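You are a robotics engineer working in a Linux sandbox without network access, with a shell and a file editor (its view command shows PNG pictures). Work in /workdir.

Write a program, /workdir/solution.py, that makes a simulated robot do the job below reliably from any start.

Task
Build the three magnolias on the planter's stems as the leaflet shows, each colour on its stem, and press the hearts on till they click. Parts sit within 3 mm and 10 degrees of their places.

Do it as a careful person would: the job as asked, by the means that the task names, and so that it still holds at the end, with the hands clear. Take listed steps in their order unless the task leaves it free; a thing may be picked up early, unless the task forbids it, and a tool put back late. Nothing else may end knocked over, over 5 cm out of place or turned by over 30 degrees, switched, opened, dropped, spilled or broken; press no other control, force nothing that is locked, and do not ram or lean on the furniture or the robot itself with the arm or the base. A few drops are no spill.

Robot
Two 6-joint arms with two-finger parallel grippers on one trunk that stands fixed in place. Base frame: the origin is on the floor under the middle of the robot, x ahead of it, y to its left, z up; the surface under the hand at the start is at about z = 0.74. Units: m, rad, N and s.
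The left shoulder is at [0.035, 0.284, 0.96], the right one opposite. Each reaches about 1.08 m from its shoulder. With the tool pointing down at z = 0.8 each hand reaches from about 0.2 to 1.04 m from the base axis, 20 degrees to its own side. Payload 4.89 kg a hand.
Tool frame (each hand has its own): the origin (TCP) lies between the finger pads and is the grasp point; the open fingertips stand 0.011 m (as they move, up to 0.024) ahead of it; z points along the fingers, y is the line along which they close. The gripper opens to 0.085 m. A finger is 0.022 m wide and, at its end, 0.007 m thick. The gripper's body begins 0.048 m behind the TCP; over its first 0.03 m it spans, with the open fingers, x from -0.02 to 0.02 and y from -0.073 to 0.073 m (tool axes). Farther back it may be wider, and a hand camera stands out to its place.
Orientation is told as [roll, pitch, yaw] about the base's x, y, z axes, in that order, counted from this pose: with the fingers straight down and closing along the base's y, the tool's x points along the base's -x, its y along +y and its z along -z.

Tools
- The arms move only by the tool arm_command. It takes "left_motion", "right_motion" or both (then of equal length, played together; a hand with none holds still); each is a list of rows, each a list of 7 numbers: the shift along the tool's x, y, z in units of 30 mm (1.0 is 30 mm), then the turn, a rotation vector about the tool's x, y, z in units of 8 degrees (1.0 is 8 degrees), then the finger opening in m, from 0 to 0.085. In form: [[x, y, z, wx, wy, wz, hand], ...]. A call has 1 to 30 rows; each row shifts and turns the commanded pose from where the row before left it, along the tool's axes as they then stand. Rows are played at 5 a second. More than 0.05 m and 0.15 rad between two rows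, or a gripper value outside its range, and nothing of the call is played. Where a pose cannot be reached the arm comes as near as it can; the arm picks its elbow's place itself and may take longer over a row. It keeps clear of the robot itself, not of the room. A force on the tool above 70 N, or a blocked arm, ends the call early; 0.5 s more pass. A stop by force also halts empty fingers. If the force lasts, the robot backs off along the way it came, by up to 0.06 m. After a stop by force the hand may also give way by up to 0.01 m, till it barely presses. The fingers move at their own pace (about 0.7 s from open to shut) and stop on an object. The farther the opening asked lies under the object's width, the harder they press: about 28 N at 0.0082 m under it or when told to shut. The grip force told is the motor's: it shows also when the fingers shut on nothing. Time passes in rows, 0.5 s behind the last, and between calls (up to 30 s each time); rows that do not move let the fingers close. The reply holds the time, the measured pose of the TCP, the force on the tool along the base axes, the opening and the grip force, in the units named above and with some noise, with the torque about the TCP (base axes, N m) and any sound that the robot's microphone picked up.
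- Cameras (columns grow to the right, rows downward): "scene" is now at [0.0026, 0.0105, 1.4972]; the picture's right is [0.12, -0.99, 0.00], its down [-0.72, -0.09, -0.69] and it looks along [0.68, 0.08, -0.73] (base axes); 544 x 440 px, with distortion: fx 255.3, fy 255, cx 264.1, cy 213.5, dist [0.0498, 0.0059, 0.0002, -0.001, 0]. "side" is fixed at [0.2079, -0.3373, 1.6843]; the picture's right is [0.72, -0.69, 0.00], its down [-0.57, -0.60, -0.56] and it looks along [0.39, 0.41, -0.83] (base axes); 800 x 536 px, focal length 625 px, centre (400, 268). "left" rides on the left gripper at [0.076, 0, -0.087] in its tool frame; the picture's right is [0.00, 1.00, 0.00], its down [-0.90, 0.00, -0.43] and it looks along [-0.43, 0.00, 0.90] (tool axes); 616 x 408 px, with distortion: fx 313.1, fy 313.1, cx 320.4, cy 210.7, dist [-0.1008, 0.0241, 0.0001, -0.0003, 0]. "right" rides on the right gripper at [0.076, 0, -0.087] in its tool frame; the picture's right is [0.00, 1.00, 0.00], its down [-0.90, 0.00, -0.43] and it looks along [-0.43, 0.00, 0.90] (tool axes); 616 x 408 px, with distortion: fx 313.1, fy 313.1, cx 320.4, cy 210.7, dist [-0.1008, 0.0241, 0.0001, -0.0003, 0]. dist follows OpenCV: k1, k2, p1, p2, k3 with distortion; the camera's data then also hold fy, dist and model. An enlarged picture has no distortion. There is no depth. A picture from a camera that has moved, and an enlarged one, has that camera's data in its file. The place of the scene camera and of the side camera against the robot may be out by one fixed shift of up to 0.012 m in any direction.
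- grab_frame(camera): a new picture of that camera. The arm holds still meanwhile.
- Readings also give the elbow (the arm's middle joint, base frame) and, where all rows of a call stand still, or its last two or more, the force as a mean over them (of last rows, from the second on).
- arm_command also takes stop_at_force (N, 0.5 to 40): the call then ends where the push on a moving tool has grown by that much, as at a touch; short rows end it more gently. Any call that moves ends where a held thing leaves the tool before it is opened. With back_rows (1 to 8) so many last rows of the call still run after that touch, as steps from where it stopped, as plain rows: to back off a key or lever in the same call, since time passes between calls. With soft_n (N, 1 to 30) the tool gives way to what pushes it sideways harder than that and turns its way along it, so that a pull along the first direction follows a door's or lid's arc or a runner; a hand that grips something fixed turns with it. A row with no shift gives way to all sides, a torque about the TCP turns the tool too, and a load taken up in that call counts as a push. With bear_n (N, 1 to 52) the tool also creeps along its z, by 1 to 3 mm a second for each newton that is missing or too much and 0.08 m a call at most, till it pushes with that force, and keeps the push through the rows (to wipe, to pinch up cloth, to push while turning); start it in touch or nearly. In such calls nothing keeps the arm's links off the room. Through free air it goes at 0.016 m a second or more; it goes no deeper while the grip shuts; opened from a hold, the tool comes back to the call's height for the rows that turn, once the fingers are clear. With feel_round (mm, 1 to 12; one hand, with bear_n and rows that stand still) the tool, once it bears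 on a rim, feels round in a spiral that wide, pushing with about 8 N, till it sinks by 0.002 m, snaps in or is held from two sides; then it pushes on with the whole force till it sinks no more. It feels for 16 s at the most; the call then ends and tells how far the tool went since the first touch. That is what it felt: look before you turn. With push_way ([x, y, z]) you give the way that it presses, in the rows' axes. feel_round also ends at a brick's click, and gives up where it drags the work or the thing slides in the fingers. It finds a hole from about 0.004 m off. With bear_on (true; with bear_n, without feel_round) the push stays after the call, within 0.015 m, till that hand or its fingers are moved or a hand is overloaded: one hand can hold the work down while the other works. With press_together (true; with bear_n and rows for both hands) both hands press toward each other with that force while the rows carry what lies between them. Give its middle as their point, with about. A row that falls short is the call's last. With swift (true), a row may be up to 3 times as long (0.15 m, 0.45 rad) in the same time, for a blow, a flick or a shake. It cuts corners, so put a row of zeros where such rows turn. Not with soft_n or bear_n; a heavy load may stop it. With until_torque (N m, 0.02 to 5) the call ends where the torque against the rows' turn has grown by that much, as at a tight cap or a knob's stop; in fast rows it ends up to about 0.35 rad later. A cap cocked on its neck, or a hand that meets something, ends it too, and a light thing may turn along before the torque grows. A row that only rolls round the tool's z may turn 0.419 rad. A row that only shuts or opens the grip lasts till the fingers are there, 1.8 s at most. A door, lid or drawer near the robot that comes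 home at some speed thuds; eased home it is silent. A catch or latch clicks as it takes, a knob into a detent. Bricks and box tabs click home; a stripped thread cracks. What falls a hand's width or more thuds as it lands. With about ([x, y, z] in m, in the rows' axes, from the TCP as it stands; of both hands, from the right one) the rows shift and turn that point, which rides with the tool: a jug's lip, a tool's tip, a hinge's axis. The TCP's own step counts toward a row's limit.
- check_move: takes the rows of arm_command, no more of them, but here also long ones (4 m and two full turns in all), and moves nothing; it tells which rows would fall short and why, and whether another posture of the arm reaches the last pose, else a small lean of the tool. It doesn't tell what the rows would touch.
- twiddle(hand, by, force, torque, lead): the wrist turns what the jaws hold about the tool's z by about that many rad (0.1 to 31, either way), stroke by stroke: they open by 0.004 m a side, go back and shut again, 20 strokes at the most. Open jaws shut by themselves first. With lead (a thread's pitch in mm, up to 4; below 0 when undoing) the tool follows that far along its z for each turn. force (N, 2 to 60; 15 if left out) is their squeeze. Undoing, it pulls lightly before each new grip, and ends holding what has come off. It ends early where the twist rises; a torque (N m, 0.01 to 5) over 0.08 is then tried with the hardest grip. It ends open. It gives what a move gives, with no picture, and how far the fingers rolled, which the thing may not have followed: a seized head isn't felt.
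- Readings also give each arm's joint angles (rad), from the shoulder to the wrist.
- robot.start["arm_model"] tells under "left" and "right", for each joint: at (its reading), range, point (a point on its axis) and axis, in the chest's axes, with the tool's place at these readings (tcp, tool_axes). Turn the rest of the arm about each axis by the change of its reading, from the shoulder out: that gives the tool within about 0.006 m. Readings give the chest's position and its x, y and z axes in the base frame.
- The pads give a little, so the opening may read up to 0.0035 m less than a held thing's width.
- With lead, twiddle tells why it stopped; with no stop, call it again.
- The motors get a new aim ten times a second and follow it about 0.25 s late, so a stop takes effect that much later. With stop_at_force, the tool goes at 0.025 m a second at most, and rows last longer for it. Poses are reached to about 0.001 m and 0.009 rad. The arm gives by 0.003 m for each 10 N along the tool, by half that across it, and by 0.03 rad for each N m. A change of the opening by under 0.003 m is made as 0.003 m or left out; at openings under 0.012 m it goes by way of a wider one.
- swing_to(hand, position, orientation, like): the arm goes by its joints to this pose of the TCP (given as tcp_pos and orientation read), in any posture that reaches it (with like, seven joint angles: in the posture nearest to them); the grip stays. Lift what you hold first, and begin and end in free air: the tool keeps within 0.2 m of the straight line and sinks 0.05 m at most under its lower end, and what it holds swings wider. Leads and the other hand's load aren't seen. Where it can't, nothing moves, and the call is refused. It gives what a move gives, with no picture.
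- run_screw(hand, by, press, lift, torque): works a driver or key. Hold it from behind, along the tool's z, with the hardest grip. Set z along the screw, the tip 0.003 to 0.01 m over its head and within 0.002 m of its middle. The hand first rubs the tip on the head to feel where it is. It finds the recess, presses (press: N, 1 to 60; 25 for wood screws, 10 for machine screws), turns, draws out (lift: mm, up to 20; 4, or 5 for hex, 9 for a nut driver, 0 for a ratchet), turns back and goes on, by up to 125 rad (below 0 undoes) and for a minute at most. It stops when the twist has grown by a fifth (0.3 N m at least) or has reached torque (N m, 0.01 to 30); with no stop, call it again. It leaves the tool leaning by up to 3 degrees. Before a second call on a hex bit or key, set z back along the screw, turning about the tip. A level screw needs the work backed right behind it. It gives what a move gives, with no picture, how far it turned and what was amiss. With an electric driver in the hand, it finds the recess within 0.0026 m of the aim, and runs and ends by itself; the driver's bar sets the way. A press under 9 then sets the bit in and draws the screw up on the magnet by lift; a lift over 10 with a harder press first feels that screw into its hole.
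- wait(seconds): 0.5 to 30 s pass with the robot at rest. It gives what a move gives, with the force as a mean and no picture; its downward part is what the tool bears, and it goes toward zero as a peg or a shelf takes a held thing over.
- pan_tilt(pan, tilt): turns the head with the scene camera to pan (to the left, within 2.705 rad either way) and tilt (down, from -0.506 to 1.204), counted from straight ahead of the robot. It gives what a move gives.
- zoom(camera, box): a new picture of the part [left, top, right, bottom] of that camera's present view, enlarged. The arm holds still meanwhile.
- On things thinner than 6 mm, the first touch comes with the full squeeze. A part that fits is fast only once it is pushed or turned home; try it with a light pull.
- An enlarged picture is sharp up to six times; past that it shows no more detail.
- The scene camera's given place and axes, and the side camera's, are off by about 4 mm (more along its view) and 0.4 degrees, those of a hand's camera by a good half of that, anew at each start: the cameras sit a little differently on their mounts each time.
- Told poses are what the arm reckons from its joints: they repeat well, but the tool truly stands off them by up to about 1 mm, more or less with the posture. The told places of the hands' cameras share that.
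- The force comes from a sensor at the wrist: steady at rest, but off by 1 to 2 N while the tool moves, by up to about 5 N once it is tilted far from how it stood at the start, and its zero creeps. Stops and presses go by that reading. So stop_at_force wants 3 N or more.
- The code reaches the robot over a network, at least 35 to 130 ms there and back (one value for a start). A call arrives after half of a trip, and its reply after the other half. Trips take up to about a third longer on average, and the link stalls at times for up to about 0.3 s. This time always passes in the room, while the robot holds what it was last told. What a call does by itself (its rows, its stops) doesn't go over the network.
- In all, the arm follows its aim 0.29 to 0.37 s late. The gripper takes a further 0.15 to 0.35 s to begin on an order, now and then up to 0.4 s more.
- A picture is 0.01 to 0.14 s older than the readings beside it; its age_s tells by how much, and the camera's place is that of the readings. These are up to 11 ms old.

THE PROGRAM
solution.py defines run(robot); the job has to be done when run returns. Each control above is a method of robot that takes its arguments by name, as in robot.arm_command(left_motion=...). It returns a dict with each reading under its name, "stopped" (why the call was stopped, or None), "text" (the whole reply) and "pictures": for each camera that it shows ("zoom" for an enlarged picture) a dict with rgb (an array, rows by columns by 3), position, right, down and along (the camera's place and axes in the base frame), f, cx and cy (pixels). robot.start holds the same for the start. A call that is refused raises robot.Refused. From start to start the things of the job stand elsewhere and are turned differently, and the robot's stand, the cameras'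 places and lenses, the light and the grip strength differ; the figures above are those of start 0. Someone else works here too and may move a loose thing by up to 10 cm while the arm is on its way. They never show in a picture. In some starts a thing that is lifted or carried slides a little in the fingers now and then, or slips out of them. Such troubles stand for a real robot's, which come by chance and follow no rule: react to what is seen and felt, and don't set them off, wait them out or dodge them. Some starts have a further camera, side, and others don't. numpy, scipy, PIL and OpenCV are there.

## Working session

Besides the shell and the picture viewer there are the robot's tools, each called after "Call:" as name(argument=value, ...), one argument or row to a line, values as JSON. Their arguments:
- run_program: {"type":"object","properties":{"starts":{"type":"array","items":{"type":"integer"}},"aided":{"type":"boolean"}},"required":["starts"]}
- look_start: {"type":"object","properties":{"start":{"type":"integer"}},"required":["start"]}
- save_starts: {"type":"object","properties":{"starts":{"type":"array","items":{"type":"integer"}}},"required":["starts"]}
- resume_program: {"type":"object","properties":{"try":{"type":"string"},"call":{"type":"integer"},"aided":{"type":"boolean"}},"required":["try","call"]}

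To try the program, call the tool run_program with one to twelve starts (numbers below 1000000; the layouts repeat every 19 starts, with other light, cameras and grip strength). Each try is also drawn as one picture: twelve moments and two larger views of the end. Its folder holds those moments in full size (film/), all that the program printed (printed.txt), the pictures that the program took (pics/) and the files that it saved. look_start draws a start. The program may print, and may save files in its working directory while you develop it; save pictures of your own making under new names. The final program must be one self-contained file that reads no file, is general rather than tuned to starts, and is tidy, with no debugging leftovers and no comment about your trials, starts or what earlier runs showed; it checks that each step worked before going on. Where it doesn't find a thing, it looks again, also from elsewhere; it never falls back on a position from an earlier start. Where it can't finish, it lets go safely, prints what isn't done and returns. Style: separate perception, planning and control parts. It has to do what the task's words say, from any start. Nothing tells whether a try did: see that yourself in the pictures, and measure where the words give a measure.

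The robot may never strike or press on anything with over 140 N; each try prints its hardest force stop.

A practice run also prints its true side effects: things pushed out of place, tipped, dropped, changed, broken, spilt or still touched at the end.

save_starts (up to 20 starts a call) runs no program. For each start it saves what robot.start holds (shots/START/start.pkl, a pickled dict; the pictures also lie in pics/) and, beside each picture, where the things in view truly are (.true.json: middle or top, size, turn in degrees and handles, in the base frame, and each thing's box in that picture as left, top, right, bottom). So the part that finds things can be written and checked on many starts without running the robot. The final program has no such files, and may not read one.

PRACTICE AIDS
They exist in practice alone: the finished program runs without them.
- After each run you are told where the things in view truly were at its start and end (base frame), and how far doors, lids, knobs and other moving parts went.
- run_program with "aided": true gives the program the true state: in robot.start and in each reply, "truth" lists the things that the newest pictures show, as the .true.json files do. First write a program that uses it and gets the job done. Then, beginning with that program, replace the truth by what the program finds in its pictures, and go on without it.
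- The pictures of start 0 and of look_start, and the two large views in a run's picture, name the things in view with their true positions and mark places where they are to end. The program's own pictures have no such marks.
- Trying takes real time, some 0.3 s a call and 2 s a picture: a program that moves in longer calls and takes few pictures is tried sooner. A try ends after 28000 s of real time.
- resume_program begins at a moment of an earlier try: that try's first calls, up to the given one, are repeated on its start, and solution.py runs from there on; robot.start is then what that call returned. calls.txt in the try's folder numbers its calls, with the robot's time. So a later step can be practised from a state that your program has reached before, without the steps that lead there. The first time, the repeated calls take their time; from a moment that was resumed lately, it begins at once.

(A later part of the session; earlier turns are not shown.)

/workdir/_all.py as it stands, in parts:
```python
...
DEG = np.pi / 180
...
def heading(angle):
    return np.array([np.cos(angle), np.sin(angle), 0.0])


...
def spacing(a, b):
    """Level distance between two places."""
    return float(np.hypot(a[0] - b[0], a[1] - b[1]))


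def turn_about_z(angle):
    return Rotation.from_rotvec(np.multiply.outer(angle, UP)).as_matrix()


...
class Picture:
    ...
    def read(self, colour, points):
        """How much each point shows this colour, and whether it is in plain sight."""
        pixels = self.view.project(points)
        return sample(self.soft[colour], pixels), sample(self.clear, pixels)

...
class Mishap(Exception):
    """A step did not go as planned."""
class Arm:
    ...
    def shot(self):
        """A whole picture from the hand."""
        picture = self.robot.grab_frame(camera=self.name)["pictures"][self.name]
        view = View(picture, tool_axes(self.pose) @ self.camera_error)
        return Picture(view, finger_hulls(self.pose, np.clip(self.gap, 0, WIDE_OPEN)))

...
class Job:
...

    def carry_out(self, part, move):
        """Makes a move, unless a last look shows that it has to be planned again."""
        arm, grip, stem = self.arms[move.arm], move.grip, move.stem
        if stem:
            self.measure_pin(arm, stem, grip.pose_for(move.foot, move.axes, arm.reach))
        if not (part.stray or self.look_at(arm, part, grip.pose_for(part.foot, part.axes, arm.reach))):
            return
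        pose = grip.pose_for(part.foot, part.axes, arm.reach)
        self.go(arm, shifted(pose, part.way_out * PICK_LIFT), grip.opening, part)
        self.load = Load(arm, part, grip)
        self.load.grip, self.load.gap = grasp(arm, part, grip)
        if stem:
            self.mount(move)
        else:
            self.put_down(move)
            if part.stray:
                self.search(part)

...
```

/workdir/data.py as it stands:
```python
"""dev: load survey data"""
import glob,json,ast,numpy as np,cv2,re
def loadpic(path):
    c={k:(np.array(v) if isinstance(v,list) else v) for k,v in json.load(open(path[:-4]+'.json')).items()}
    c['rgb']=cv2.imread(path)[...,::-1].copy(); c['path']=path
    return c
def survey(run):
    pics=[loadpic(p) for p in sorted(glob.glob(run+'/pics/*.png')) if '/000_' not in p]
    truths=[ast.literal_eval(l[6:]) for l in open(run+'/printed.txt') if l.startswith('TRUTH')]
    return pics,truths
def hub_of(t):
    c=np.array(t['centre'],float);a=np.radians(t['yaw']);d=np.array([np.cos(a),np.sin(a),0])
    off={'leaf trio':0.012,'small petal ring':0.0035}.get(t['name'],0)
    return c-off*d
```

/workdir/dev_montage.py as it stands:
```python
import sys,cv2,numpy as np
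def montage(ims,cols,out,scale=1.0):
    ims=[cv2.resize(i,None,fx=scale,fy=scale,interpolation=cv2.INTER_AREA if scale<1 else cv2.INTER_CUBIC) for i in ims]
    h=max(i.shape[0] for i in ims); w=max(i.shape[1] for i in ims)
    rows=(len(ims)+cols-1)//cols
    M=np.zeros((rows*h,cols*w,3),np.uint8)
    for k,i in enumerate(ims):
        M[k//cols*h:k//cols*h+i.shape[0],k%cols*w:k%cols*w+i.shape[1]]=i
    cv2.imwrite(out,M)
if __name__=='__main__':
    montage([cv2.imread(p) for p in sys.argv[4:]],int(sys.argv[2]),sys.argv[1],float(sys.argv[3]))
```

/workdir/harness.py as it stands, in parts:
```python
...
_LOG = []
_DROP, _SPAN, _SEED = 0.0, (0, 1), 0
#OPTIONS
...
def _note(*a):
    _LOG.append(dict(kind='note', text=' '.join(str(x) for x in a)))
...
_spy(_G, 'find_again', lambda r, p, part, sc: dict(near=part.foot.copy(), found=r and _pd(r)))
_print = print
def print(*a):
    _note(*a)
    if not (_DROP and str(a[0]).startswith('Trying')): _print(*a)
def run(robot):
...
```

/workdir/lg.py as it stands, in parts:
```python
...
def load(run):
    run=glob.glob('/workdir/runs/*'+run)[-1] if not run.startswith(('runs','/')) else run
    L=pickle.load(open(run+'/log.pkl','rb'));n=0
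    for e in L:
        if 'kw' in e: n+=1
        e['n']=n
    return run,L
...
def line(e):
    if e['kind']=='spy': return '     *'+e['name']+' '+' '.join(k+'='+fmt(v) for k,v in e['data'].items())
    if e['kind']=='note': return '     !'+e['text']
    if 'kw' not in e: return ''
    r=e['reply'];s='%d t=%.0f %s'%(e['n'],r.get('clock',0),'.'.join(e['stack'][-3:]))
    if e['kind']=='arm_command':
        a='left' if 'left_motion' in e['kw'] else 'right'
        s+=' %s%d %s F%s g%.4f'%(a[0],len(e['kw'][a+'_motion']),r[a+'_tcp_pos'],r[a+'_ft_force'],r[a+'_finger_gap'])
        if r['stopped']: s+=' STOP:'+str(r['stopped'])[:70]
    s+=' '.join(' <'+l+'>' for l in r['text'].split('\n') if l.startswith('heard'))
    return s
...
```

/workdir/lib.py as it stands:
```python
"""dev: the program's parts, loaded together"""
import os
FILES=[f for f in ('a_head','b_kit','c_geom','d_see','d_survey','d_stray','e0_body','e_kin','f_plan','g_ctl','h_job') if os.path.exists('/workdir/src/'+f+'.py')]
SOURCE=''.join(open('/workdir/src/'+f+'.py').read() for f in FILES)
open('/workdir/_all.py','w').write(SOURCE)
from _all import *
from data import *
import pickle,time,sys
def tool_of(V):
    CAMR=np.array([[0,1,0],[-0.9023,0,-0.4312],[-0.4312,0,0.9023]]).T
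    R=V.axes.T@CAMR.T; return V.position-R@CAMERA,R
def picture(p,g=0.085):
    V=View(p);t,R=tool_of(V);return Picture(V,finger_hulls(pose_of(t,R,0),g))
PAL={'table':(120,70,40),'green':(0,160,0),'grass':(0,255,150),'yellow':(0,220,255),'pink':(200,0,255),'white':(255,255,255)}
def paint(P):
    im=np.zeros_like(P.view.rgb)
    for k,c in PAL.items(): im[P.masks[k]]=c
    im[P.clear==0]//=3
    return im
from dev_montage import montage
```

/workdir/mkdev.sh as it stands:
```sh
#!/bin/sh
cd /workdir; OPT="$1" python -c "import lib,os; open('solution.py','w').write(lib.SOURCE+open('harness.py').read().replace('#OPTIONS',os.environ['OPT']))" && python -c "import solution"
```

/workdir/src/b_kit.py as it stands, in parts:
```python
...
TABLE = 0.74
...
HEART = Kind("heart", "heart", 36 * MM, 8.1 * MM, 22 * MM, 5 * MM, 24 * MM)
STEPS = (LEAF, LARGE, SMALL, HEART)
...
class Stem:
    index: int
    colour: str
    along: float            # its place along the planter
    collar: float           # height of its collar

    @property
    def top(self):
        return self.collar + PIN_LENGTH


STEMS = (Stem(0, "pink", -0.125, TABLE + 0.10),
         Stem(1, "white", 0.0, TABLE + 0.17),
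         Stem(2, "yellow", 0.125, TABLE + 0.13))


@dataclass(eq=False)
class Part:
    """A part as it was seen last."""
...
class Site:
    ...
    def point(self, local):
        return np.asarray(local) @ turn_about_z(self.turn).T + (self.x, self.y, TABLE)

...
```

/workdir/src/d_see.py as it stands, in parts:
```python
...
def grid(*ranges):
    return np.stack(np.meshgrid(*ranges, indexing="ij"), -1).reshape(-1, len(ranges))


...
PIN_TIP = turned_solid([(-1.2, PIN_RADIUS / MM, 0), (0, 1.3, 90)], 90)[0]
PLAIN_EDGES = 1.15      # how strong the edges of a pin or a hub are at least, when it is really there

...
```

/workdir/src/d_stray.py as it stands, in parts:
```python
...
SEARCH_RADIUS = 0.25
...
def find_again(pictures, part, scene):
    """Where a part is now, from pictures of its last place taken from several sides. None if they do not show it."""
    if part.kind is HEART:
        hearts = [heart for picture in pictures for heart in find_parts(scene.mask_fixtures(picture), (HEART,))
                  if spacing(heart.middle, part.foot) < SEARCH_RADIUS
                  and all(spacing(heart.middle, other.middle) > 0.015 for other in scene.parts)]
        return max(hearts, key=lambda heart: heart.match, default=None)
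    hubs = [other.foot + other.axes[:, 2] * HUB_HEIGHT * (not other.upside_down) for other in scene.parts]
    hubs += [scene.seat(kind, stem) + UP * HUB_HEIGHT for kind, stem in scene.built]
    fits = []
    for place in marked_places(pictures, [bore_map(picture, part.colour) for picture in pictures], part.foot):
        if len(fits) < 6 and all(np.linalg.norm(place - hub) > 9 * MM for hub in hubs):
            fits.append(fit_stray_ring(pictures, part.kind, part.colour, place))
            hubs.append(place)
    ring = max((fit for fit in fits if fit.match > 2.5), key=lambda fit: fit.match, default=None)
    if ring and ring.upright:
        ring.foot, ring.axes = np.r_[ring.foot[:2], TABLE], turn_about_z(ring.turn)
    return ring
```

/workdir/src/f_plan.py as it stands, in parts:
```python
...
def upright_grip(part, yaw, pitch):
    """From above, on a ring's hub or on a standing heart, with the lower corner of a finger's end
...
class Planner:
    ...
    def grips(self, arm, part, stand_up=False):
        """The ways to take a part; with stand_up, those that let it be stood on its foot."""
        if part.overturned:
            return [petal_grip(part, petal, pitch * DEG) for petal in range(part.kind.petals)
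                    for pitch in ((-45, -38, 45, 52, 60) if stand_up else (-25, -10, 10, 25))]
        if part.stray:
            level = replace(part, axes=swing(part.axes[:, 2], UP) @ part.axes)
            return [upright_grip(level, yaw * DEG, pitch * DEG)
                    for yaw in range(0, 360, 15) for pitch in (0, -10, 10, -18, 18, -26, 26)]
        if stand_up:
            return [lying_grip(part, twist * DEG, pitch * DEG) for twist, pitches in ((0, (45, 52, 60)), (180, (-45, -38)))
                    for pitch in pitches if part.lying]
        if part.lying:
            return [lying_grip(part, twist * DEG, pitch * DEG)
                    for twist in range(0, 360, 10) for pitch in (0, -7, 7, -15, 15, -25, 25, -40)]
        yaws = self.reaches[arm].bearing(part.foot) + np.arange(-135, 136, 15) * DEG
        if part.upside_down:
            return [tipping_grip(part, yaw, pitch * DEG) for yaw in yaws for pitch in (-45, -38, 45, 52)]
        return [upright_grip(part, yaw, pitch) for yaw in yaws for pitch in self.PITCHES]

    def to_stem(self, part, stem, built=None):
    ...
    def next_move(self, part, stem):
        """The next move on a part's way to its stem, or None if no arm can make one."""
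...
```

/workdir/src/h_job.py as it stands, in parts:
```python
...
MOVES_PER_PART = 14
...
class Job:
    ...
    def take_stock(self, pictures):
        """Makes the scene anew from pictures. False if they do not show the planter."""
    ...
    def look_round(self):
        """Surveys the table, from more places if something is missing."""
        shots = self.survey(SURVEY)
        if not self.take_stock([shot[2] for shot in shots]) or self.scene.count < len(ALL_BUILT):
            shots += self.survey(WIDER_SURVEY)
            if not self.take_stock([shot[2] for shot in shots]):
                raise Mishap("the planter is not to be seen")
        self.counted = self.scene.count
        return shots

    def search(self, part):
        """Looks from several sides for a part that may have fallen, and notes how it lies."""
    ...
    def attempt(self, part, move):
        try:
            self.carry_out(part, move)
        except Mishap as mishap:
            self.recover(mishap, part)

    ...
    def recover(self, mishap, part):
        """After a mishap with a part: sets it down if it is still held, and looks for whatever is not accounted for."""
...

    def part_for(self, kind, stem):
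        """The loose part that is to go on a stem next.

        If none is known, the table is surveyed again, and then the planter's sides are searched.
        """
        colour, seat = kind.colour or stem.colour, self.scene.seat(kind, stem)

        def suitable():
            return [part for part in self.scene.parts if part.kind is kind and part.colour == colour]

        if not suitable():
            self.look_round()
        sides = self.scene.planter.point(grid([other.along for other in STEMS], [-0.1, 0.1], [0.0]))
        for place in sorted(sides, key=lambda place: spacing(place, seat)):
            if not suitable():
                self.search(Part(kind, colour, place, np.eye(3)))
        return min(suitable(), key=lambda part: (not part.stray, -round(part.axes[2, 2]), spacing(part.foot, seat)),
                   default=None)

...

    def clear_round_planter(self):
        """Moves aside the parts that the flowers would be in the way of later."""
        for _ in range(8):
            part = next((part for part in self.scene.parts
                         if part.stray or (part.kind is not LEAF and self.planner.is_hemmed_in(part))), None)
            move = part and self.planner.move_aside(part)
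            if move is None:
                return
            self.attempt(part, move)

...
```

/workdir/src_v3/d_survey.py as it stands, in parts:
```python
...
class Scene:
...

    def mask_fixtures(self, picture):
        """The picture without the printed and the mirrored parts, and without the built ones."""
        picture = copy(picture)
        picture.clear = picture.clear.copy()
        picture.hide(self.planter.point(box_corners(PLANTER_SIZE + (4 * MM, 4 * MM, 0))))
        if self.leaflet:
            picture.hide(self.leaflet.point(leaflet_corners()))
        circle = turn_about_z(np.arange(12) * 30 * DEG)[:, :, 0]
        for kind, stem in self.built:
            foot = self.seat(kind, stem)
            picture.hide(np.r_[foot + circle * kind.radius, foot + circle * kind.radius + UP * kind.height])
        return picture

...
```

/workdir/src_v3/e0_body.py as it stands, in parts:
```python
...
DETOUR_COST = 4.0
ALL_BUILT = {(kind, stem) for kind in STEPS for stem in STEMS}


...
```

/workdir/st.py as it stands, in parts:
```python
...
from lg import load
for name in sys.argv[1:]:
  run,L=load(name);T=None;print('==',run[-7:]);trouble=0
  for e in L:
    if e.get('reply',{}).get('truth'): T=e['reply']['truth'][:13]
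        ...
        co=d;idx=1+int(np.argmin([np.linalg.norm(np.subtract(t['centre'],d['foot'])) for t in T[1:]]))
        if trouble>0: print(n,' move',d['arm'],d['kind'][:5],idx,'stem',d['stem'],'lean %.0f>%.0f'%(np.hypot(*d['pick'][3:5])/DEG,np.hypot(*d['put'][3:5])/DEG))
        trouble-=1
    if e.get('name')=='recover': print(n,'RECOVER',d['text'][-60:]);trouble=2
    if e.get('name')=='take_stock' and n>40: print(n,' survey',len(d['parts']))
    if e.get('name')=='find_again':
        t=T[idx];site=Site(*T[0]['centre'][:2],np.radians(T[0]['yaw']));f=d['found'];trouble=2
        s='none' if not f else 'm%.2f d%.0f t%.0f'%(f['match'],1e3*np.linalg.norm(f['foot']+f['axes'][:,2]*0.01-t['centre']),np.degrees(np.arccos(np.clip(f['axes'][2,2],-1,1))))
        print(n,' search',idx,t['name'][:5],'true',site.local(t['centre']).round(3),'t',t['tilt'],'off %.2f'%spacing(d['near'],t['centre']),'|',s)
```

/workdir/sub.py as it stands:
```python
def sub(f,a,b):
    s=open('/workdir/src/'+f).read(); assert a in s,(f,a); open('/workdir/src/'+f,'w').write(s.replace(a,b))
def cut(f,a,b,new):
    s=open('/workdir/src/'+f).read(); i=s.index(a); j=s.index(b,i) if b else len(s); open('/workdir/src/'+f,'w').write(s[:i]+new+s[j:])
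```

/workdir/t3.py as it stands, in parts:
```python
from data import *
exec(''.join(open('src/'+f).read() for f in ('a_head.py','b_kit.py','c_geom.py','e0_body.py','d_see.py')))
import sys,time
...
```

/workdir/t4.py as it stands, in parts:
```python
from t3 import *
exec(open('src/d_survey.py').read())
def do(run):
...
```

Call:
run_program(
  starts=[71,72,73,74,75,76,77,78],
  aided=true,
)

```text
start 71: the program ran to its end; ended at 1077 s after 602 calls; force stops 0; side effects: none; picture: runs/017_start71/film.png
truly, at the start (base frame, m): mirrored planter middle [0.887, 0.084, 0.847], turned -94.0 degrees; leaf trio middle [0.715, 0.492, 0.746], turned -119.0 degrees; large petal ring middle [0.699, -0.222, 0.751], turned -64.0 degrees; small petal ring middle [0.757, 0.143, 0.754], turned 30.0 degrees; leaf trio middle [0.917, -0.155, 0.746], turned -17.0 degrees; large petal ring middle [0.771, 0.353, 0.751], turned -12.0 degrees; small petal ring middle [1.018, -0.331, 0.754], turned 139.0 degrees; leaf trio middle [0.948, 0.367, 0.746], turned 17.0 degrees; large petal ring middle [0.91, 0.533, 0.751], turned -41.0 degrees; small petal ring middle [0.719, -0.081, 0.754], turned -144.0 degrees; flower heart middle [0.675, 0.17, 0.748], turned -81.0 degrees; flower heart middle [0.978, 0.205, 0.748], turned -73.0 degrees; flower heart middle [0.8, -0.099, 0.748], turned -9.0 degrees
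truly, at the end (base frame, m): mirrored planter middle [0.887, 0.084, 0.847], turned -94.0 degrees; leaf trio middle [0.866, -0.039, 0.876], turned 175.0 degrees; large petal ring middle [0.896, 0.209, 0.863], turned 25.0 degrees; small petal ring middle [0.896, 0.211, 0.878], turned 79.0 degrees; leaf trio middle [0.88, 0.075, 0.916], turned -124.0 degrees; large petal ring middle [0.887, 0.085, 0.933], turned -25.0 degrees; small petal ring middle [0.884, 0.084, 0.948], turned 163.0 degrees; leaf trio middle [0.902, 0.219, 0.846], turned 55.0 degrees; large petal ring middle [0.878, -0.04, 0.893], turned -133.0 degrees; small petal ring middle [0.876, -0.043, 0.908], turned -118.0 degrees; flower heart middle [0.896, 0.209, 0.887], turned -70.0 degrees; flower heart middle [0.887, 0.084, 0.957], turned 96.0 degrees; flower heart middle [0.814, -0.056, 0.751], turned -152.0 degrees
Not done: heart of the yellow flower.

start 72: the program ran to its end; ended at 1193 s after 680 calls; force stops 0; side effects: none; picture: runs/017_start72/film.png
truly, at the start (base frame, m): mirrored planter middle [0.895, 0.102, 0.847], turned -89.0 degrees; leaf trio middle [0.688, 0.411, 0.746], turned -68.0 degrees; large petal ring middle [0.664, -0.27, 0.751], turned 69.0 degrees; small petal ring middle [0.72, 0.116, 0.754], turned 32.0 degrees; leaf trio middle [0.834, -0.214, 0.746], turned -19.0 degrees; large petal ring middle [0.638, 0.235, 0.751], turned -5.0 degrees; small petal ring middle [0.914, -0.334, 0.754], turned -98.0 degrees; leaf trio middle [0.912, 0.383, 0.746], turned -19.0 degrees; large petal ring middle [0.88, 0.528, 0.751], turned 157.0 degrees; small petal ring middle [0.642, -0.036, 0.754], turned 125.0 degrees; flower heart middle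 [0.756, -0.066, 0.748], turned -72.0 degrees; flower heart middle [0.808, 0.227, 0.748], turned 33.0 degrees; flower heart middle [0.752, -0.022, 0.748], turned -89.0 degrees
truly, at the end (base frame, m): mirrored planter middle [0.895, 0.103, 0.847], turned -89.0 degrees; leaf trio middle [0.903, -0.032, 0.876], turned -57.0 degrees; large petal ring middle [0.893, 0.228, 0.864], turned 89.0 degrees; small petal ring middle [0.895, 0.228, 0.879], turned 15.0 degrees; leaf trio middle [0.907, 0.104, 0.916], turned 2.0 degrees; large petal ring middle [0.895, 0.103, 0.933], turned -20.0 degrees; small petal ring middle [0.896, 0.101, 0.948], turned -51.0 degrees; leaf trio middle [0.9, 0.217, 0.846], turned -60.0 degrees; large petal ring middle [0.896, -0.022, 0.893], turned 168.0 degrees; small petal ring middle [0.896, -0.021, 0.908], turned 102.0 degrees; flower heart middle [0.756, -0.066, 0.748], turned -72.0 degrees; flower heart middle [0.856, 0.217, 0.871], turned 117.0 degrees; flower heart middle [0.752, -0.022, 0.748], turned -89.0 degrees
Not done: heart of the pink flower, heart of the white flower, heart of the yellow flower.

start 73: the program ran to its end; ended at 992 s after 578 calls; force stops 0; side effects: none; picture: runs/017_start73/film.png
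truly, at the start (base frame, m): mirrored planter middle [0.727, 0.159, 0.847], turned -83.0 degrees; leaf trio middle [0.622, 0.543, 0.746], turned -102.0 degrees; large petal ring middle [0.533, -0.215, 0.751], turned -2.0 degrees; small petal ring middle [0.57, 0.217, 0.754], turned 10.0 degrees; leaf trio middle [0.679, -0.079, 0.746], turned -87.0 degrees; large petal ring middle [0.568, 0.373, 0.751], turned 78.0 degrees; small petal ring middle [0.697, -0.208, 0.754], turned 29.0 degrees; leaf trio middle [0.72, 0.403, 0.746], turned 6.0 degrees; large petal ring middle [0.769, 0.565, 0.751], turned -160.0 degrees; small petal ring middle [0.664, -0.336, 0.754], turned -110.0 degrees; flower heart middle [0.561, -0.095, 0.748], turned 61.0 degrees; flower heart middle [0.463, -0.101, 0.748], turned -71.0 degrees; flower heart middle [0.43, -0.055, 0.748], turned 8.0 degrees; magnolia leaflet middle [0.939, 0.227, 0.873], turned -82.0 degrees
truly, at the end (base frame, m): mirrored planter middle [0.728, 0.159, 0.847], turned -83.0 degrees; leaf trio middle [0.73, 0.033, 0.876], turned -174.0 degrees; large petal ring middle [0.714, 0.283, 0.863], turned 36.0 degrees; small petal ring middle [0.714, 0.281, 0.878], turned -54.0 degrees; leaf trio middle [0.723, 0.148, 0.916], turned -113.0 degrees; large petal ring middle [0.728, 0.159, 0.933], turned 106.0 degrees; small petal ring middle [0.73, 0.16, 0.948], turned 28.0 degrees; leaf trio middle [0.72, 0.273, 0.846], turned -52.0 degrees; large petal ring middle [0.742, 0.035, 0.893], turned 117.0 degrees; small petal ring middle [0.742, 0.032, 0.908], turned -108.0 degrees; flower heart middle [0.713, 0.283, 0.887], turned -101.0 degrees; flower heart middle [0.728, 0.159, 0.957], turned 130.0 degrees; flower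 heart middle [0.742, 0.034, 0.917], turned -141.0 degrees; push-on candle cup middle [0.59, 0.825, 0.757], turned -90.0 degrees
All three magnolias are built.

start 74: the program ran to its end; ended at 1476 s after 830 calls; force stops 0; side effects: none; picture: runs/017_start74/film.png
truly, at the start (base frame, m): mirrored planter middle [0.814, 0.108, 0.847], turned -84.0 degrees; leaf trio middle [0.608, 0.49, 0.746], turned -87.0 degrees; large petal ring middle [0.595, -0.358, 0.751], turned 32.0 degrees; small petal ring middle [0.604, 0.09, 0.754], turned 75.0 degrees; leaf trio middle [0.786, -0.204, 0.746], turned -51.0 degrees; large petal ring middle [0.635, 0.347, 0.751], turned -13.0 degrees; small petal ring middle [0.743, -0.369, 0.754], turned -32.0 degrees; leaf trio middle [0.824, 0.362, 0.746], turned -41.0 degrees; large petal ring middle [0.825, 0.541, 0.751], turned 73.0 degrees; small petal ring middle [0.592, -0.099, 0.754], turned -21.0 degrees; flower heart middle [0.532, 0.225, 0.748], turned 55.0 degrees; flower heart middle [0.73, 0.123, 0.748], turned -106.0 degrees; flower heart middle [0.678, -0.194, 0.748], turned -34.0 degrees
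truly, at the end (base frame, m): mirrored planter middle [0.814, 0.108, 0.847], turned -84.0 degrees; leaf trio middle [0.815, -0.017, 0.876], turned -173.0 degrees; large petal ring middle [0.8, 0.232, 0.863], turned 29.0 degrees; small petal ring middle [0.8, 0.234, 0.878], turned 84.0 degrees; leaf trio middle [0.825, 0.109, 0.916], turned 7.0 degrees; large petal ring middle [0.813, 0.108, 0.933], turned -13.0 degrees; small petal ring middle [0.815, 0.109, 0.948], turned 27.0 degrees; leaf trio middle [0.807, 0.222, 0.846], turned -55.0 degrees; large petal ring middle [0.827, -0.016, 0.893], turned -3.0 degrees; small petal ring middle [0.829, -0.018, 0.908], turned -35.0 degrees; flower heart middle [0.8, 0.232, 0.887], turned 10.0 degrees; flower heart middle [0.814, 0.108, 0.957], turned 5.0 degrees; flower heart middle [0.827, -0.016, 0.917], turned -124.0 degrees
All three magnolias are built.

start 75: the program ran to its end; ended at 1240 s after 660 calls; force stops 0; side effects: magnolia heart on the floor; picture: runs/017_start75/film.png
truly, at the start (base frame, m): mirrored planter middle [0.683, 0.197, 0.847], turned -90.0 degrees; leaf trio middle [0.503, 0.573, 0.746], turned -110.0 degrees; large petal ring middle [0.491, -0.211, 0.751], turned -24.0 degrees; small petal ring middle [0.514, 0.225, 0.754], turned 126.0 degrees; leaf trio middle [0.748, -0.089, 0.746], turned -28.0 degrees; large petal ring middle [0.5, 0.426, 0.751], turned 40.0 degrees; small petal ring middle [0.788, -0.284, 0.754], turned -133.0 degrees; leaf trio middle [0.711, 0.45, 0.746], turned 5.0 degrees; large petal ring middle [0.671, 0.596, 0.751], turned -25.0 degrees; small petal ring middle [0.491, -0.073, 0.754], turned 62.0 degrees; flower heart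 middle [0.777, 0.242, 0.748], turned -137.0 degrees; flower heart middle [0.426, 0.169, 0.748], turned 121.0 degrees; flower heart middle [0.479, 0.096, 0.748], turned -117.0 degrees; magnolia leaflet middle [0.919, 0.273, 0.873], turned -93.0 degrees
truly, at the end (base frame, m): mirrored planter middle [0.683, 0.197, 0.847], turned -90.0 degrees; leaf trio middle [0.67, 0.072, 0.876], turned 180.0 degrees; large petal ring middle [0.684, 0.322, 0.863], turned 90.0 degrees; small petal ring middle [0.682, 0.323, 0.878], turned 158.0 degrees; leaf trio middle [0.695, 0.197, 0.916], turned -1.0 degrees; large petal ring middle [0.683, 0.197, 0.933], turned 39.0 degrees; small petal ring middle [0.682, 0.196, 0.948], turned -126.0 degrees; leaf trio middle [0.689, 0.312, 0.846], turned -60.0 degrees; large petal ring middle [0.682, 0.072, 0.893], turned -70.0 degrees; small petal ring middle [0.682, 0.074, 0.908], turned 104.0 degrees; flower heart middle [0.683, 0.197, 0.957], turned 44.0 degrees; flower heart middle [0.035, -0.226, 0.008], turned 36.0 degrees; flower heart middle [0.684, 0.322, 0.887], turned 0.0 degrees
Not done: heart of the yellow flower.

start 76: the program ran to its end; ended at 1125 s after 639 calls; force stops 0; side effects: none; picture: runs/017_start76/film.png
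truly, at the start (base frame, m): mirrored planter middle [0.707, 0.149, 0.847], turned -76.0 degrees; leaf trio middle [0.571, 0.527, 0.746], turned -90.0 degrees; large petal ring middle [0.596, -0.305, 0.751], turned 93.0 degrees; small petal ring middle [0.54, 0.257, 0.754], turned 19.0 degrees; leaf trio middle [0.739, -0.131, 0.746], turned -50.0 degrees; large petal ring middle [0.618, 0.39, 0.751], turned -166.0 degrees; small petal ring middle [0.717, -0.291, 0.754], turned 77.0 degrees; leaf trio middle [0.796, 0.399, 0.746], turned -14.0 degrees; large petal ring middle [0.715, 0.569, 0.751], turned -157.0 degrees; small petal ring middle [0.539, -0.158, 0.754], turned -81.0 degrees; flower heart middle [0.494, 0.436, 0.748], turned -94.0 degrees; flower heart middle [0.502, 0.051, 0.748], turned 172.0 degrees; flower heart middle [0.51, 0.012, 0.748], turned -153.0 degrees
truly, at the end (base frame, m): mirrored planter middle [0.708, 0.146, 0.847], turned -76.0 degrees; leaf trio middle [0.727, 0.023, 0.876], turned -168.0 degrees; large petal ring middle [0.678, 0.268, 0.863], turned 104.0 degrees; small petal ring middle [0.679, 0.269, 0.878], turned 27.0 degrees; leaf trio middle [0.719, 0.149, 0.916], turned 15.0 degrees; large petal ring middle [0.708, 0.147, 0.933], turned 174.0 degrees; small petal ring middle [0.707, 0.148, 0.948], turned 106.0 degrees; leaf trio middle [0.666, 0.265, 0.846], turned -166.0 degrees; large petal ring middle [0.738, 0.025, 0.894], turned 125.0 degrees; small petal ring middle [0.737, 0.023, 0.909], turned -107.0 degrees; flower heart middle [0.678, 0.268, 0.887], turned 104.0 degrees; flower heart middle [0.708, 0.146, 0.957], turned 120.0 degrees; flower heart middle [0.704, 0.034, 0.897], turned 123.0 degrees
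Not done: heart of the yellow flower.

start 77: the program ran to its end; ended at 650 s after 362 calls; force stops 0; side effects: none; picture: runs/017_start77/film.png
truly, at the start (base frame, m): mirrored planter middle [0.848, 0.165, 0.847], turned -95.0 degrees; leaf trio middle [0.649, 0.558, 0.746], turned -73.0 degrees; large petal ring middle [0.622, -0.283, 0.751], turned -108.0 degrees; small petal ring middle [0.674, 0.234, 0.754], turned 62.0 degrees; leaf trio middle [0.752, -0.082, 0.746], turned -38.0 degrees; large petal ring middle [0.67, 0.377, 0.751], turned -50.0 degrees; small petal ring middle [0.768, -0.307, 0.754], turned -124.0 degrees; leaf trio middle [0.842, 0.438, 0.746], turned 25.0 degrees; large petal ring middle [0.839, 0.598, 0.751], turned 160.0 degrees; small petal ring middle [0.613, -0.141, 0.754], turned -78.0 degrees; flower heart middle [0.6, -0.066, 0.748], turned 4.0 degrees; flower heart middle [0.762, 0.04, 0.748], turned 11.0 degrees; flower heart middle [0.759, 0.161, 0.748], turned -153.0 degrees
truly, at the end (base frame, m): mirrored planter middle [0.848, 0.165, 0.847], turned -95.0 degrees; leaf trio middle [0.827, 0.041, 0.876], turned 175.0 degrees; large petal ring middle [0.858, 0.289, 0.863], turned -35.0 degrees; small petal ring middle [0.859, 0.291, 0.878], turned 79.0 degrees; leaf trio middle [0.861, 0.164, 0.916], turned -5.0 degrees; large petal ring middle [0.848, 0.165, 0.933], turned -85.0 degrees; small petal ring middle [0.85, 0.163, 0.948], turned -57.0 degrees; leaf trio middle [0.865, 0.299, 0.846], turned 55.0 degrees; large petal ring middle [0.838, 0.041, 0.893], turned 105.0 degrees; small petal ring middle [0.84, 0.039, 0.908], turned -46.0 degrees; flower heart middle [0.838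, 0.04, 0.917], turned -93.0 degrees; flower heart middle [0.848, 0.165, 0.957], turned -138.0 degrees; flower heart middle [0.858, 0.289, 0.887], turned -37.0 degrees
All three magnolias are built.

start 78: the program ran to its end; ended at 1123 s after 626 calls; force stops 0; side effects: none; picture: runs/017_start78/film.png
truly, at the start (base frame, m): mirrored planter middle [0.82, 0.263, 0.847], turned -88.0 degrees; leaf trio middle [0.633, 0.635, 0.746], turned -84.0 degrees; large petal ring middle [0.646, -0.131, 0.751], turned -23.0 degrees; small petal ring middle [0.583, 0.25, 0.754], turned 65.0 degrees; leaf trio middle [0.81, -0.035, 0.746], turned -58.0 degrees; large petal ring middle [0.619, 0.491, 0.751], turned 15.0 degrees; small petal ring middle [0.786, -0.187, 0.754], turned -143.0 degrees; leaf trio middle [0.913, 0.514, 0.746], turned -33.0 degrees; large petal ring middle [0.77, 0.646, 0.751], turned 86.0 degrees; small petal ring middle [0.666, 0.049, 0.754], turned 102.0 degrees; flower heart middle [0.56, 0.349, 0.748], turned 126.0 degrees; flower heart middle [0.661, 0.388, 0.748], turned 174.0 degrees; flower heart middle [0.628, -0.026, 0.748], turned -115.0 degrees
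truly, at the end (base frame, m): mirrored planter middle [0.819, 0.263, 0.847], turned -88.0 degrees; leaf trio middle [0.812, 0.138, 0.876], turned -179.0 degrees; large petal ring middle [0.815, 0.388, 0.863], turned 31.0 degrees; small petal ring middle [0.812, 0.389, 0.878], turned 159.0 degrees; leaf trio middle [0.831, 0.263, 0.916], turned 1.0 degrees; large petal ring middle [0.819, 0.263, 0.933], turned -18.0 degrees; small petal ring middle [0.818, 0.261, 0.948], turned -121.0 degrees; leaf trio middle [0.821, 0.378, 0.846], turned -57.0 degrees; large petal ring middle [0.824, 0.139, 0.893], turned 52.0 degrees; small petal ring middle [0.824, 0.141, 0.908], turned 103.0 degrees; flower heart middle [0.819, 0.263, 0.957], turned -62.0 degrees; flower heart middle [0.814, 0.388, 0.887], turned 170.0 degrees; flower heart middle [0.824, 0.138, 0.917], turned -77.0 degrees
All three magnolias are built.
```

```bash
cd /workdir; python - <<'EOF'
s=open('st.py').read()
s=s.replace("if trouble>0: print","if trouble>0 and '-m' in sys.argv: print").replace("for name in sys.argv[1:]:","for name in [a for a in sys.argv[1:] if a[0]!='-']:")
s=s.replace("    if e.get('name')=='recover': print(n,'RECOVER',d['text'][-60:]);trouble=2","    if e.get('name')=='recover':\n        trouble=2\n        if '(test)' not in d['text']: print(n,'RECOVER',d['text'][-60:])")
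s=s.replace("        print(n,' search',","        if (t['tilt']>3 and idx<10) or t['centre'][2]>0.757 or not f or '-a' in sys.argv:\n          if last!=(idx,t['centre'],not f): print(n,' search',").replace("'|',s)","'|',s)\n        last=(idx,t['centre'],not f)").replace("trouble=0\n","trouble=0;last=None\n")
s=s.replace("    if e.get('name')=='take_stock' and n>40: print(n,' survey',len(d['parts']))\n","    if e['kind']=='note' and e['text'].startswith('DROP'): nd+=1\n").replace("last=None\n","last=None;nd=0\n")+"  print('drops',nd)\n"
open('st.py','w').write(s)
EOF
python st.py 017_start7{1,2,3,4,5,6,7,8} | uniq -f1 -c | cut -c6-150
```

```text
 1 == start71
 1 96  search 4 leaf  true [0.085 0.032 0.061] t 180 off 0.05 | m3.91 d13 t179
 1 509 RECOVER the heart is not on its stem
 7 517 RECOVER no way to take the heart was found
 1 drops 5
 1 == start72
 1 235 RECOVER the small petal ring has left the fingers
 1 335 RECOVER the heart is not on its stem
 1 343  search 11 flowe true [-0.115 -0.037  0.131] t 27 off 0.04 | none
23 357 RECOVER no way to take the heart was found
 1 drops 1
 1 == start73
 1 209  search 2 large true [-0.012 -0.116  0.014] t 10 off 0.06 | m4.36 d5 t9
 1 264  search 5 large true [-0.151 -0.16   0.019] t 23 off 0.06 | m3.41 d4 t22
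 1 drops 8
 1 == start74
 1 195 RECOVER the small petal ring is not on its stem
 1 203  search 3 small true [-0.14  -0.03   0.139] t 6 off 0.03 | m4.76 d7 t6
 2 407 RECOVER the heart is not on its stem
 1 drops 14
 1 == start75
 1 94 RECOVER the leaf trio is not on its stem
 1 102  search 4 leaf  true [ 0.058 -0.124  0.006] t 180 off 0.10 | m4.46 d13 t179
 1 120  search 4 leaf  true [0.293 0.037 0.006] t 180 off 0.01 | m4.41 d12 t179
 1 403  search 11 flowe true [ 0.423 -0.648 -0.732] t 90 off 0.56 | none
 1 479 RECOVER no way to take the heart was found
 1 479  search 10 flowe true [0.    0.    0.217] t 0 off 1.06 | none
 1 drops 4
 1 == start76
 2 52 RECOVER the leaf trio is not on its stem
 1 86  search 7 leaf  true [-0.215 -0.053  0.015] t 160 off 0.10 | m4.71 d13 t156
 1 123 RECOVER the leaf trio is not on its stem
 1 131  search 7 leaf  true [-0.102 -0.066  0.032] t 43 off 0.07 | m4.16 d12 t45
 1 483 RECOVER the heart is not on its stem
 1 491  search 12 flowe true [ 0.108 -0.031  0.157] t 72 off 0.04 | none
 1 525 RECOVER the heart is not where it was
 1 534  search 7 leaf  true [-0.126 -0.012  0.106] t 0 off 0.34 | none
 1 554 RECOVER the heart is not where it was
 1 562  search 2 large true [-0.126  0.     0.123] t 0 off 0.73 | m0.76 d559 t122
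 1 580 RECOVER the heart is not where it was
 3 588 RECOVER no way to take the heart was found
 1 612  search 2 large true [-0.126  0.     0.123] t 0 off 0.56 | none
 1 630 RECOVER the heart is not where it was
 1 638  search 2 large true [-0.126  0.     0.123] t 0 off 0.72 | m0.75 d559 t122
 1 drops 4
 1 == start77
 1 drops 0
 1 == start78
 1 207 RECOVER the small petal ring is not on its stem
 1 215  search 3 small true [-0.122 -0.06   0.032] t 65 off 0.06 | none
 1 279  search 3 small true [-0.122 -0.06   0.032] t 65 off 0.04 | m3.40 d8 t66
 1 322 RECOVER the small petal ring has left the fingers
 1 405 RECOVER the heart has shifted in the fingers
 1 drops 4
```

```bash
cd /workdir && cat > lt.py <<'EOF'
"""dev: log with the truth of the held part: lt.py RUN first last"""
from lib import *
from lg import load
run,L=load(sys.argv[1]);a,b=int(sys.argv[2]),int(sys.argv[3]);T=None
for e in L:
    if e.get('reply',{}).get('truth'): T=e['reply']['truth'][:13]
    if e.get('name')=='carry_out':
        d=e['data'];idx=1+int(np.argmin([np.linalg.norm(np.subtract(t['centre'],d['foot'])) for t in T[1:]]))
        if a<=e['n']<=b: print('   move',d['arm'],d['kind'],idx,'stem',d['stem'],d['to'].round(4),'lean %.0f'%(np.hypot(*d['pick'][3:5])/DEG))
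    if not a<=e['n']<=b: continue
    if e['kind']=='note': print('   !',e['text'])
    if e['kind']=='arm_command':
        r=e['reply'];arm='left' if 'left_motion' in e['kw'] else 'right';t=T[idx]
        print(e['n'],'.'.join(e['stack'][-4:-1])[-30:],r[arm+'_tcp_pos'],r[arm+'_ft_force'],r[arm+'_finger_gap'],'|',t['centre'],t['yaw'],t['tilt'],'|',T[0]['centre'][:2],str(r['stopped'] or '')[-60:-25],' '.join(l for l in r['text'].split('\n') if l.startswith('heard')))
EOF
python lt.py 017_start72 226 236; python lt.py 017_start72 326 336;  python lt.py 017_start78 316 323; python lt.py 017_start78 400 410
```

```text
227 go.move_alone.travel [0.8809, 0.0791, 1.0222] [0.2, 0.9, -0.1] 0.085 | [0.649, 0.108, 0.754] -68.0 0 | [0.895, 0.103]  
229 go.move_alone.travel [0.6429, 0.1141, 0.8236] [0.3, 0.9, 0.6] 0.085 | [0.649, 0.108, 0.754] -68.0 0 | [0.895, 0.103]  
232 go.move_alone.travel [0.647, 0.1117, 0.8163] [0.2, 0.4, 0.7] 0.0202 | [0.649, 0.108, 0.754] -68.0 0 | [0.895, 0.103]  
233 g.grasp.advance [0.6463, 0.1119, 0.7712] [0.3, 0.7, 0.3] 0.0202 | [0.649, 0.108, 0.754] -68.0 0 | [0.895, 0.103]  
234 g.grasp.set_fingers [0.6463, 0.1119, 0.7712] [0.2, 0.5, 0.2] 0.0148 | [0.649, 0.109, 0.755] -68.0 0 | [0.895, 0.103]  
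235 g.grasp.rise [0.6462, 0.1119, 0.8165] [-0.3, 0.3, 0.8] 0.0 | [0.65, 0.109, 0.754] -49.0 0 | [0.895, 0.103] ng left the tool; the commanded pos 
   ! Trying again: the small petal ring has left the fingers.
236 recover.unload.set_fingers [0.6463, 0.1119, 0.8165] [0.1, 0.5, 1.2] 0.0202 | [0.65, 0.109, 0.754] -49.0 0 | [0.895, 0.103]  
326 g.grasp.advance [0.6406, 0.1092, 0.7695] [1.1, -0.1, 1.4] 0.0245 | [0.641, 0.11, 0.751] 143.0 0 | [0.895, 0.103]  
327 g.grasp.set_fingers [0.6406, 0.1092, 0.7694] [0.3, 0.5, 1.1] 0.0155 | [0.641, 0.109, 0.751] 142.0 0 | [0.895, 0.103]  
328 g.grasp.rise [0.6404, 0.1098, 0.8145] [-0.3, 1.1, 0.9] 0.0155 | [0.64, 0.11, 0.796] 142.0 0 | [0.895, 0.103]  
329  [0.8936, 0.2288, 0.9741] [-0.9, 1.2, 0.6] 0.0396 | [0.856, 0.217, 0.871] 117.0 27 | [0.895, 0.103]  
   ! DROP 6/11
330 go.move_alone.travel [0.8936, 0.2287, 0.9741] [-0.7, 0.9, 0.6] 0.0 | [0.856, 0.217, 0.871] 117.0 27 | [0.895, 0.103] the held t 
331 mount.let_go.rise [0.8935, 0.2287, 0.9754] [0.3, 0.9, 0.9] 0.0 | [0.856, 0.217, 0.871] 117.0 27 | [0.895, 0.103]  
332 mount.let_go.set_fingers [0.8935, 0.2287, 0.9754] [-0.2, 0.7, 0.8] 0.0241 | [0.856, 0.217, 0.871] 117.0 27 | [0.895, 0.103]  
333 mount.let_go.rise [0.8937, 0.2287, 0.9848] [-0.3, 1.1, 0.7] 0.0241 | [0.856, 0.217, 0.871] 117.0 27 | [0.895, 0.103]  
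334 go.move_alone.travel [0.8934, 0.2287, 0.9545] [0.3, 1.2, 1.1] 0.085 | [0.856, 0.217, 0.871] 117.0 27 | [0.895, 0.103]  
   ! Trying again: the heart is not on its stem.
336 go.move_alone.travel [0.8936, 0.2284, 1.0012] [-0.3, 0.6, 0.7] 0.085 | [0.856, 0.217, 0.871] 117.0 27 | [0.895, 0.103]  
316 go.move_alone.travel [0.7774, -0.1843, 0.8232] [-0.1, 0.3, -0.8] 0.0853 | [0.786, -0.187, 0.754] -143.0 0 | [0.819, 0.263]  
319 go.move_alone.travel [0.7868, -0.1856, 0.8172] [-0.3, 0.3, -0.4] 0.0194 | [0.786, -0.187, 0.754] -143.0 0 | [0.819, 0.263]  
320 g.grasp.advance [0.7862, -0.1856, 0.7729] [-0.7, 0.7, 0.2] 0.0194 | [0.786, -0.187, 0.754] -143.0 0 | [0.819, 0.263]  
321 g.grasp.set_fingers [0.7862, -0.1856, 0.7729] [-0.6, 0.7, 0.2] 0.0144 | [0.786, -0.187, 0.754] -143.0 0 | [0.819, 0.263]  
322 g.grasp.rise [0.786, -0.1857, 0.8175] [0.5, -0.1, -0.5] 0.0 | [0.786, -0.187, 0.754] -138.0 0 | [0.819, 0.263] ng left the tool; the commanded pos 
   ! Trying again: the small petal ring has left the fingers.
323 recover.unload.set_fingers [0.786, -0.1857, 0.8176] [0.3, -0.2, -0.2] 0.0202 | [0.786, -0.187, 0.754] -138.0 0 | [0.819, 0.263]  
401 go.move_alone.travel [0.5801, 0.1708, 0.8147] [-0.6, 0.3, -0.2] 0.0241 | [0.58, 0.17, 0.751] -62.0 0 | [0.819, 0.263]  
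402 g.grasp.advance [0.5799, 0.1708, 0.7696] [-0.1, 0.3, -0.5] 0.0241 | [0.58, 0.17, 0.751] -62.0 0 | [0.819, 0.263]  
403 g.grasp.set_fingers [0.5799, 0.1708, 0.7697] [-0.2, 0.1, -0.3] 0.0158 | [0.58, 0.171, 0.751] -62.0 0 | [0.819, 0.263]  
404 g.grasp.rise [0.5797, 0.1707, 0.8142] [0.1, 0.2, -1.0] 0.0158 | [0.58, 0.171, 0.796] -62.0 0 | [0.819, 0.263]  
405 go.move_alone.travel [0.8136, 0.3891, 0.9337] [0.3, 0.3, -0.4] 0.0115 | [0.814, 0.39, 0.968] 23.0 5 | [0.819, 0.263]  
   ! Trying again: the heart has shifted in the fingers.
406 recover.unload.rise [0.8135, 0.389, 0.954] [0.3, -0.4, -0.9] 0.0115 | [0.814, 0.39, 0.988] 23.0 5 | [0.819, 0.263]  
407 go.move_alone.travel [0.5805, 0.1698, 0.815] [0.5, 1.1, -0.2] 0.0112 | [0.581, 0.17, 0.849] -41.0 7 | [0.819, 0.263]  
408 lower_part.lower.advance [0.5811, 0.1696, 0.7677] [0.3, 0.1, 0.0] 0.0112 | [0.582, 0.17, 0.802] -41.0 7 | [0.819, 0.263]  
409 set_down.let_go.rise [0.581, 0.1696, 0.7677] [0.5, 0.1, 0.0] 0.0112 | [0.582, 0.17, 0.802] -41.0 7 | [0.819, 0.263]  
410 set_down.let_go.set_fingers [0.581, 0.1696, 0.7677] [0.3, 0.1, 0.1] 0.0245 | [0.581, 0.168, 0.752] -36.0 59 | [0.819, 0.263]  
```

```bash
cd /workdir && python - <<'EOF'
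from lib import *
from lg import load
run,L=load('017_start72')
for e in L:
    if e.get('name')=='take_stock' and 340<e['n']<420: print(e['n'],[(p['foot'].round(3).tolist(),round(p['match'],2),p['axes'][2,2].round(1)) for p in e['data']['parts']])
    if e.get('name')=='find_again' and 340<e['n']<400: print(e['n'],e['data']['near'],e['data']['found'] and (e['data']['found']['foot'],e['data']['found']['match']))
for r in ('017_start76','017_start73','017_start78','017_start74'):
  run,L=load(r);prev=None
  for e in L:
    T=e.get('reply',{}).get('truth')
    if T:
        c=T[0]['centre']
        if prev and c!=prev: print(r,e['n'],e['stack'][-5:],prev,c,e['reply'].get('left_ft_force'),e['reply'].get('right_ft_force'))
        prev=c
EOF
```

```text
343 [0.8937 0.2287 0.9848] None
357 [([0.751, -0.011, 0.748], 0.91, np.float64(0.0)), ([0.752, -0.055, 0.748], 0.9, np.float64(0.0)), ([1.163, 0.338, 0.74], 0.87, np.float64(1.0))]
357 [1.163  0.3381 0.74  ] None
371 [([0.752, -0.013, 0.748], 0.9, np.float64(0.0)), ([0.752, -0.055, 0.748], 0.89, np.float64(0.0)), ([1.162, 0.338, 0.74], 0.87, np.float64(1.0))]
371 [1.1622 0.3383 0.74  ] None
385 [([0.752, -0.055, 0.748], 0.91, np.float64(0.0)), ([0.752, -0.013, 0.748], 0.91, np.float64(0.0)), ([1.163, 0.339, 0.74], 0.86, np.float64(1.0))]
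385 [1.1634 0.3385 0.74  ] None
399 [([0.751, -0.013, 0.748], 0.91, np.float64(0.0)), ([0.752, -0.055, 0.748], 0.91, np.float64(0.0)), ([1.162, 0.339, 0.74], 0.87, np.float64(1.0))]
399 [1.1625 0.3386 0.74  ] None
413 [([0.751, -0.011, 0.748], 0.9, np.float64(0.0)), ([0.752, -0.055, 0.748], 0.9, np.float64(0.0)), ([1.163, 0.338, 0.74], 0.87, np.float64(1.0))]
017_start76 91 ['carry_to', 'go', 'move_alone', 'travel', 'play'] [0.707, 0.149, 0.847] [0.708, 0.146, 0.847] [1.1, 1.8, -0.5] [0.6, -0.1, -0.3]
017_start73 480 ['press_home', 'lower_part', 'lower', 'advance', 'play'] [0.727, 0.159, 0.847] [0.728, 0.159, 0.847] [-4.3, -0.4, 12.8] [-0.5, 0.8, -0.8]
017_start78 99 ['slide_home', 'lower_part', 'lower', 'advance', 'play'] [0.82, 0.263, 0.847] [0.819, 0.263, 0.847] [0.8, -3.3, -1.6] [0.2, -0.5, 0.0]
017_start74 690 ['press_home', 'lower_part', 'lower', 'advance', 'play'] [0.814, 0.108, 0.847] [0.813, 0.108, 0.847] [-0.2, 0.4, 0.0] [-2.1, -1.1, 10.7]
017_start74 691 ['mount', 'seat_and_let_go', 'let_go', 'rise', 'play'] [0.813, 0.108, 0.847] [0.814, 0.108, 0.847] [-0.4, 0.6, 0.2] [-1.9, -1.1, 9.9]
017_start74 692 ['mount', 'seat_and_let_go', 'let_go', 'set_fingers', 'play'] [0.814, 0.108, 0.847] [0.813, 0.108, 0.847] [-0.4, 0.4, -0.1] [-0.4, -0.8, -0.6]
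017_start74 824 ['press_home', 'lower_part', 'lower', 'advance', 'play'] [0.813, 0.108, 0.847] [0.814, 0.108, 0.847] [0.0, 0.6, 0.4] [-4.2, 0.9, 7.3]
```

```bash
cd /workdir && python - <<'EOF'
from sub import *
f='h_job.py'
cut(f,'    def part_for(self','    def clear_round_planter','''    def parts_for(self, kind, stem):
        """The loose parts that can go on a stem next, the most urgent or handy first.

        If none is known, the table is surveyed again, and then the planter's sides are searched.
        """
        colour, seat = kind.colour or stem.colour, self.scene.seat(kind, stem)

        def suitable():
            return [part for part in self.scene.parts if part.kind is kind and part.colour == colour]

        if not suitable():
            self.look_round()
        sides = self.scene.planter.point(grid([other.along for other in STEMS], [-0.1, 0.1], [0.0]))
        for place in sorted(sides, key=lambda place: spacing(place, seat)):
            if not suitable():
                self.search(Part(kind, colour, place, np.eye(3)))
        return sorted(suitable(), key=lambda part: (not part.stray, -round(part.axes[2, 2]), spacing(part.foot, seat)))

    def build(self, kind, stem):
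        """Gets one part onto its stem. False if that cannot be done."""
        self.mishaps, begun = 0, None
        for _ in range(MOVES_PER_PART):
            parts = sorted(self.parts_for(kind, stem), key=lambda part: part is not begun)
            for begun in parts:
                if move := self.planner.next_move(begun, stem):
                    self.attempt(begun, move)
                    break
            else:
                if not parts or self.mishaps >= 3:
                    return False
                self.recover(Mishap(f"no way to take the {kind.name} was found"), begun)
            if (kind, stem) in self.scene.built:
                return True
        return False

''')
sub(f,'''        if not self.take_stock([shot[2] for shot in shots]) or self.scene.count < len(ALL_BUILT):
''','''        if not self.take_stock([shot[2] for shot in shots]) or not self.scene.complete:
''')
sub('d_survey.py','''    def mask_fixtures''','''    @property
    def complete(self):
        """Whether all parts are accounted for, and no heart among them was a doubtful sight."""
        return self.count == len(ALL_BUILT) and all(part.match > PLAIN_HEART for part in self.parts if part.kind is HEART)

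    def mask_fixtures''')
sub('e0_body.py','ALL_BUILT = {(kind, stem) for kind in STEPS for stem in STEMS}\n','')
sub('b_kit.py','''         Stem(2, "yellow", 0.125, TABLE + 0.13))
''','''         Stem(2, "yellow", 0.125, TABLE + 0.13))
ALL_BUILT = {(kind, stem) for kind in STEPS for stem in STEMS}
''')
sub('d_see.py','PLAIN_EDGES = 1.15 ','PLAIN_HEART = 0.79      # how well a heart fits at least, when it is in plain sight\nPLAIN_EDGES = 1.15 ')
sub('d_stray.py','if spacing(heart.middle, part.foot) < SEARCH_RADIUS\n','if heart.match > PLAIN_HEART and spacing(heart.middle, part.foot) < SEARCH_RADIUS\n')
p='f_plan.py'
sub(p,'(0, -7, 7, -15, 15, -25, 25, -40)]','(0, -7, 7, -15, 15, -25, 25, -40, 40)]')
sub(p,'''        return [upright_grip(part, yaw, pitch) for yaw in yaws for pitch in self.PITCHES]
''','''        steep = np.array([] if part.kind.petals else [-38, 38, 50]) * DEG
        return [upright_grip(part, yaw, pitch) for yaw in yaws for pitch in (*self.PITCHES, *steep)]
''')
s=open('harness.py').read()
s=s.replace("_DROP, _SPAN, _SEED = 0.0, (0, 1), 0","_DROP, _SPAN, _SEED, _OFF, _TURN = 0.0, (0, 1), 0, 0.0, 0.0")
s=s.replace("_print = print","""_mp, _la = Job.measure_pin, Job.look_at
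def _measure_pin(s, arm, stem, like):
    _mp(s, arm, stem, like); rng = arm.robot._rng
    if _OFF and rng.random() < _OFF:
        d = heading(rng.uniform(0, 7)) * rng.uniform(0.002, 0.0042); p = s.scene.planter
        s.scene.planter = replace(p, x=p.x + d[0], y=p.y + d[1]); _note('OFF', d.round(4))
def _look_at(s, arm, part, like):
    ok = _la(s, arm, part, like); rng = arm.robot._rng
    if _TURN and ok and part.kind.petals and rng.random() < _TURN:
        t = rng.choice([-1, 1]) * rng.uniform(6, 25); part.axes = turn_about_z(t * DEG) @ part.axes; _note('TURN', round(t))
    return ok
if _OFF or _TURN: Job.measure_pin, Job.look_at = _measure_pin, _look_at
_print = print""").replace("if not (_DROP and","if not ((_DROP or _OFF) and")
open('harness.py','w').write(s)
EOF
timeout 300 python t6.py 20 22 24 25; ./mkdev.sh "_OFF=0.5; _TURN=0.35"
```

```text
20 | L L L | L L L | L R>t,L L | L>t/38,L L>t/40,R>t/52,L L>t/38,L tmax 0.8
22 evac hea:L>t/7 | L L L | L L L | L L/6 R | R>t/38,L L>t/45,L R>t/38,R tmax 0.8
24 | L L/6 L/10 | R>t,L L L/10 | L L L/10 | L>t/52,L R>t,L>t/38,L R>t/52,L/10 tmax 1.1
25 evac hea:L>t/15 | L L L | R/6 R L | L L R | L>t/25,R>t/52,L L>t,L>t/52,L R>t/38,R tmax 0.9
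```

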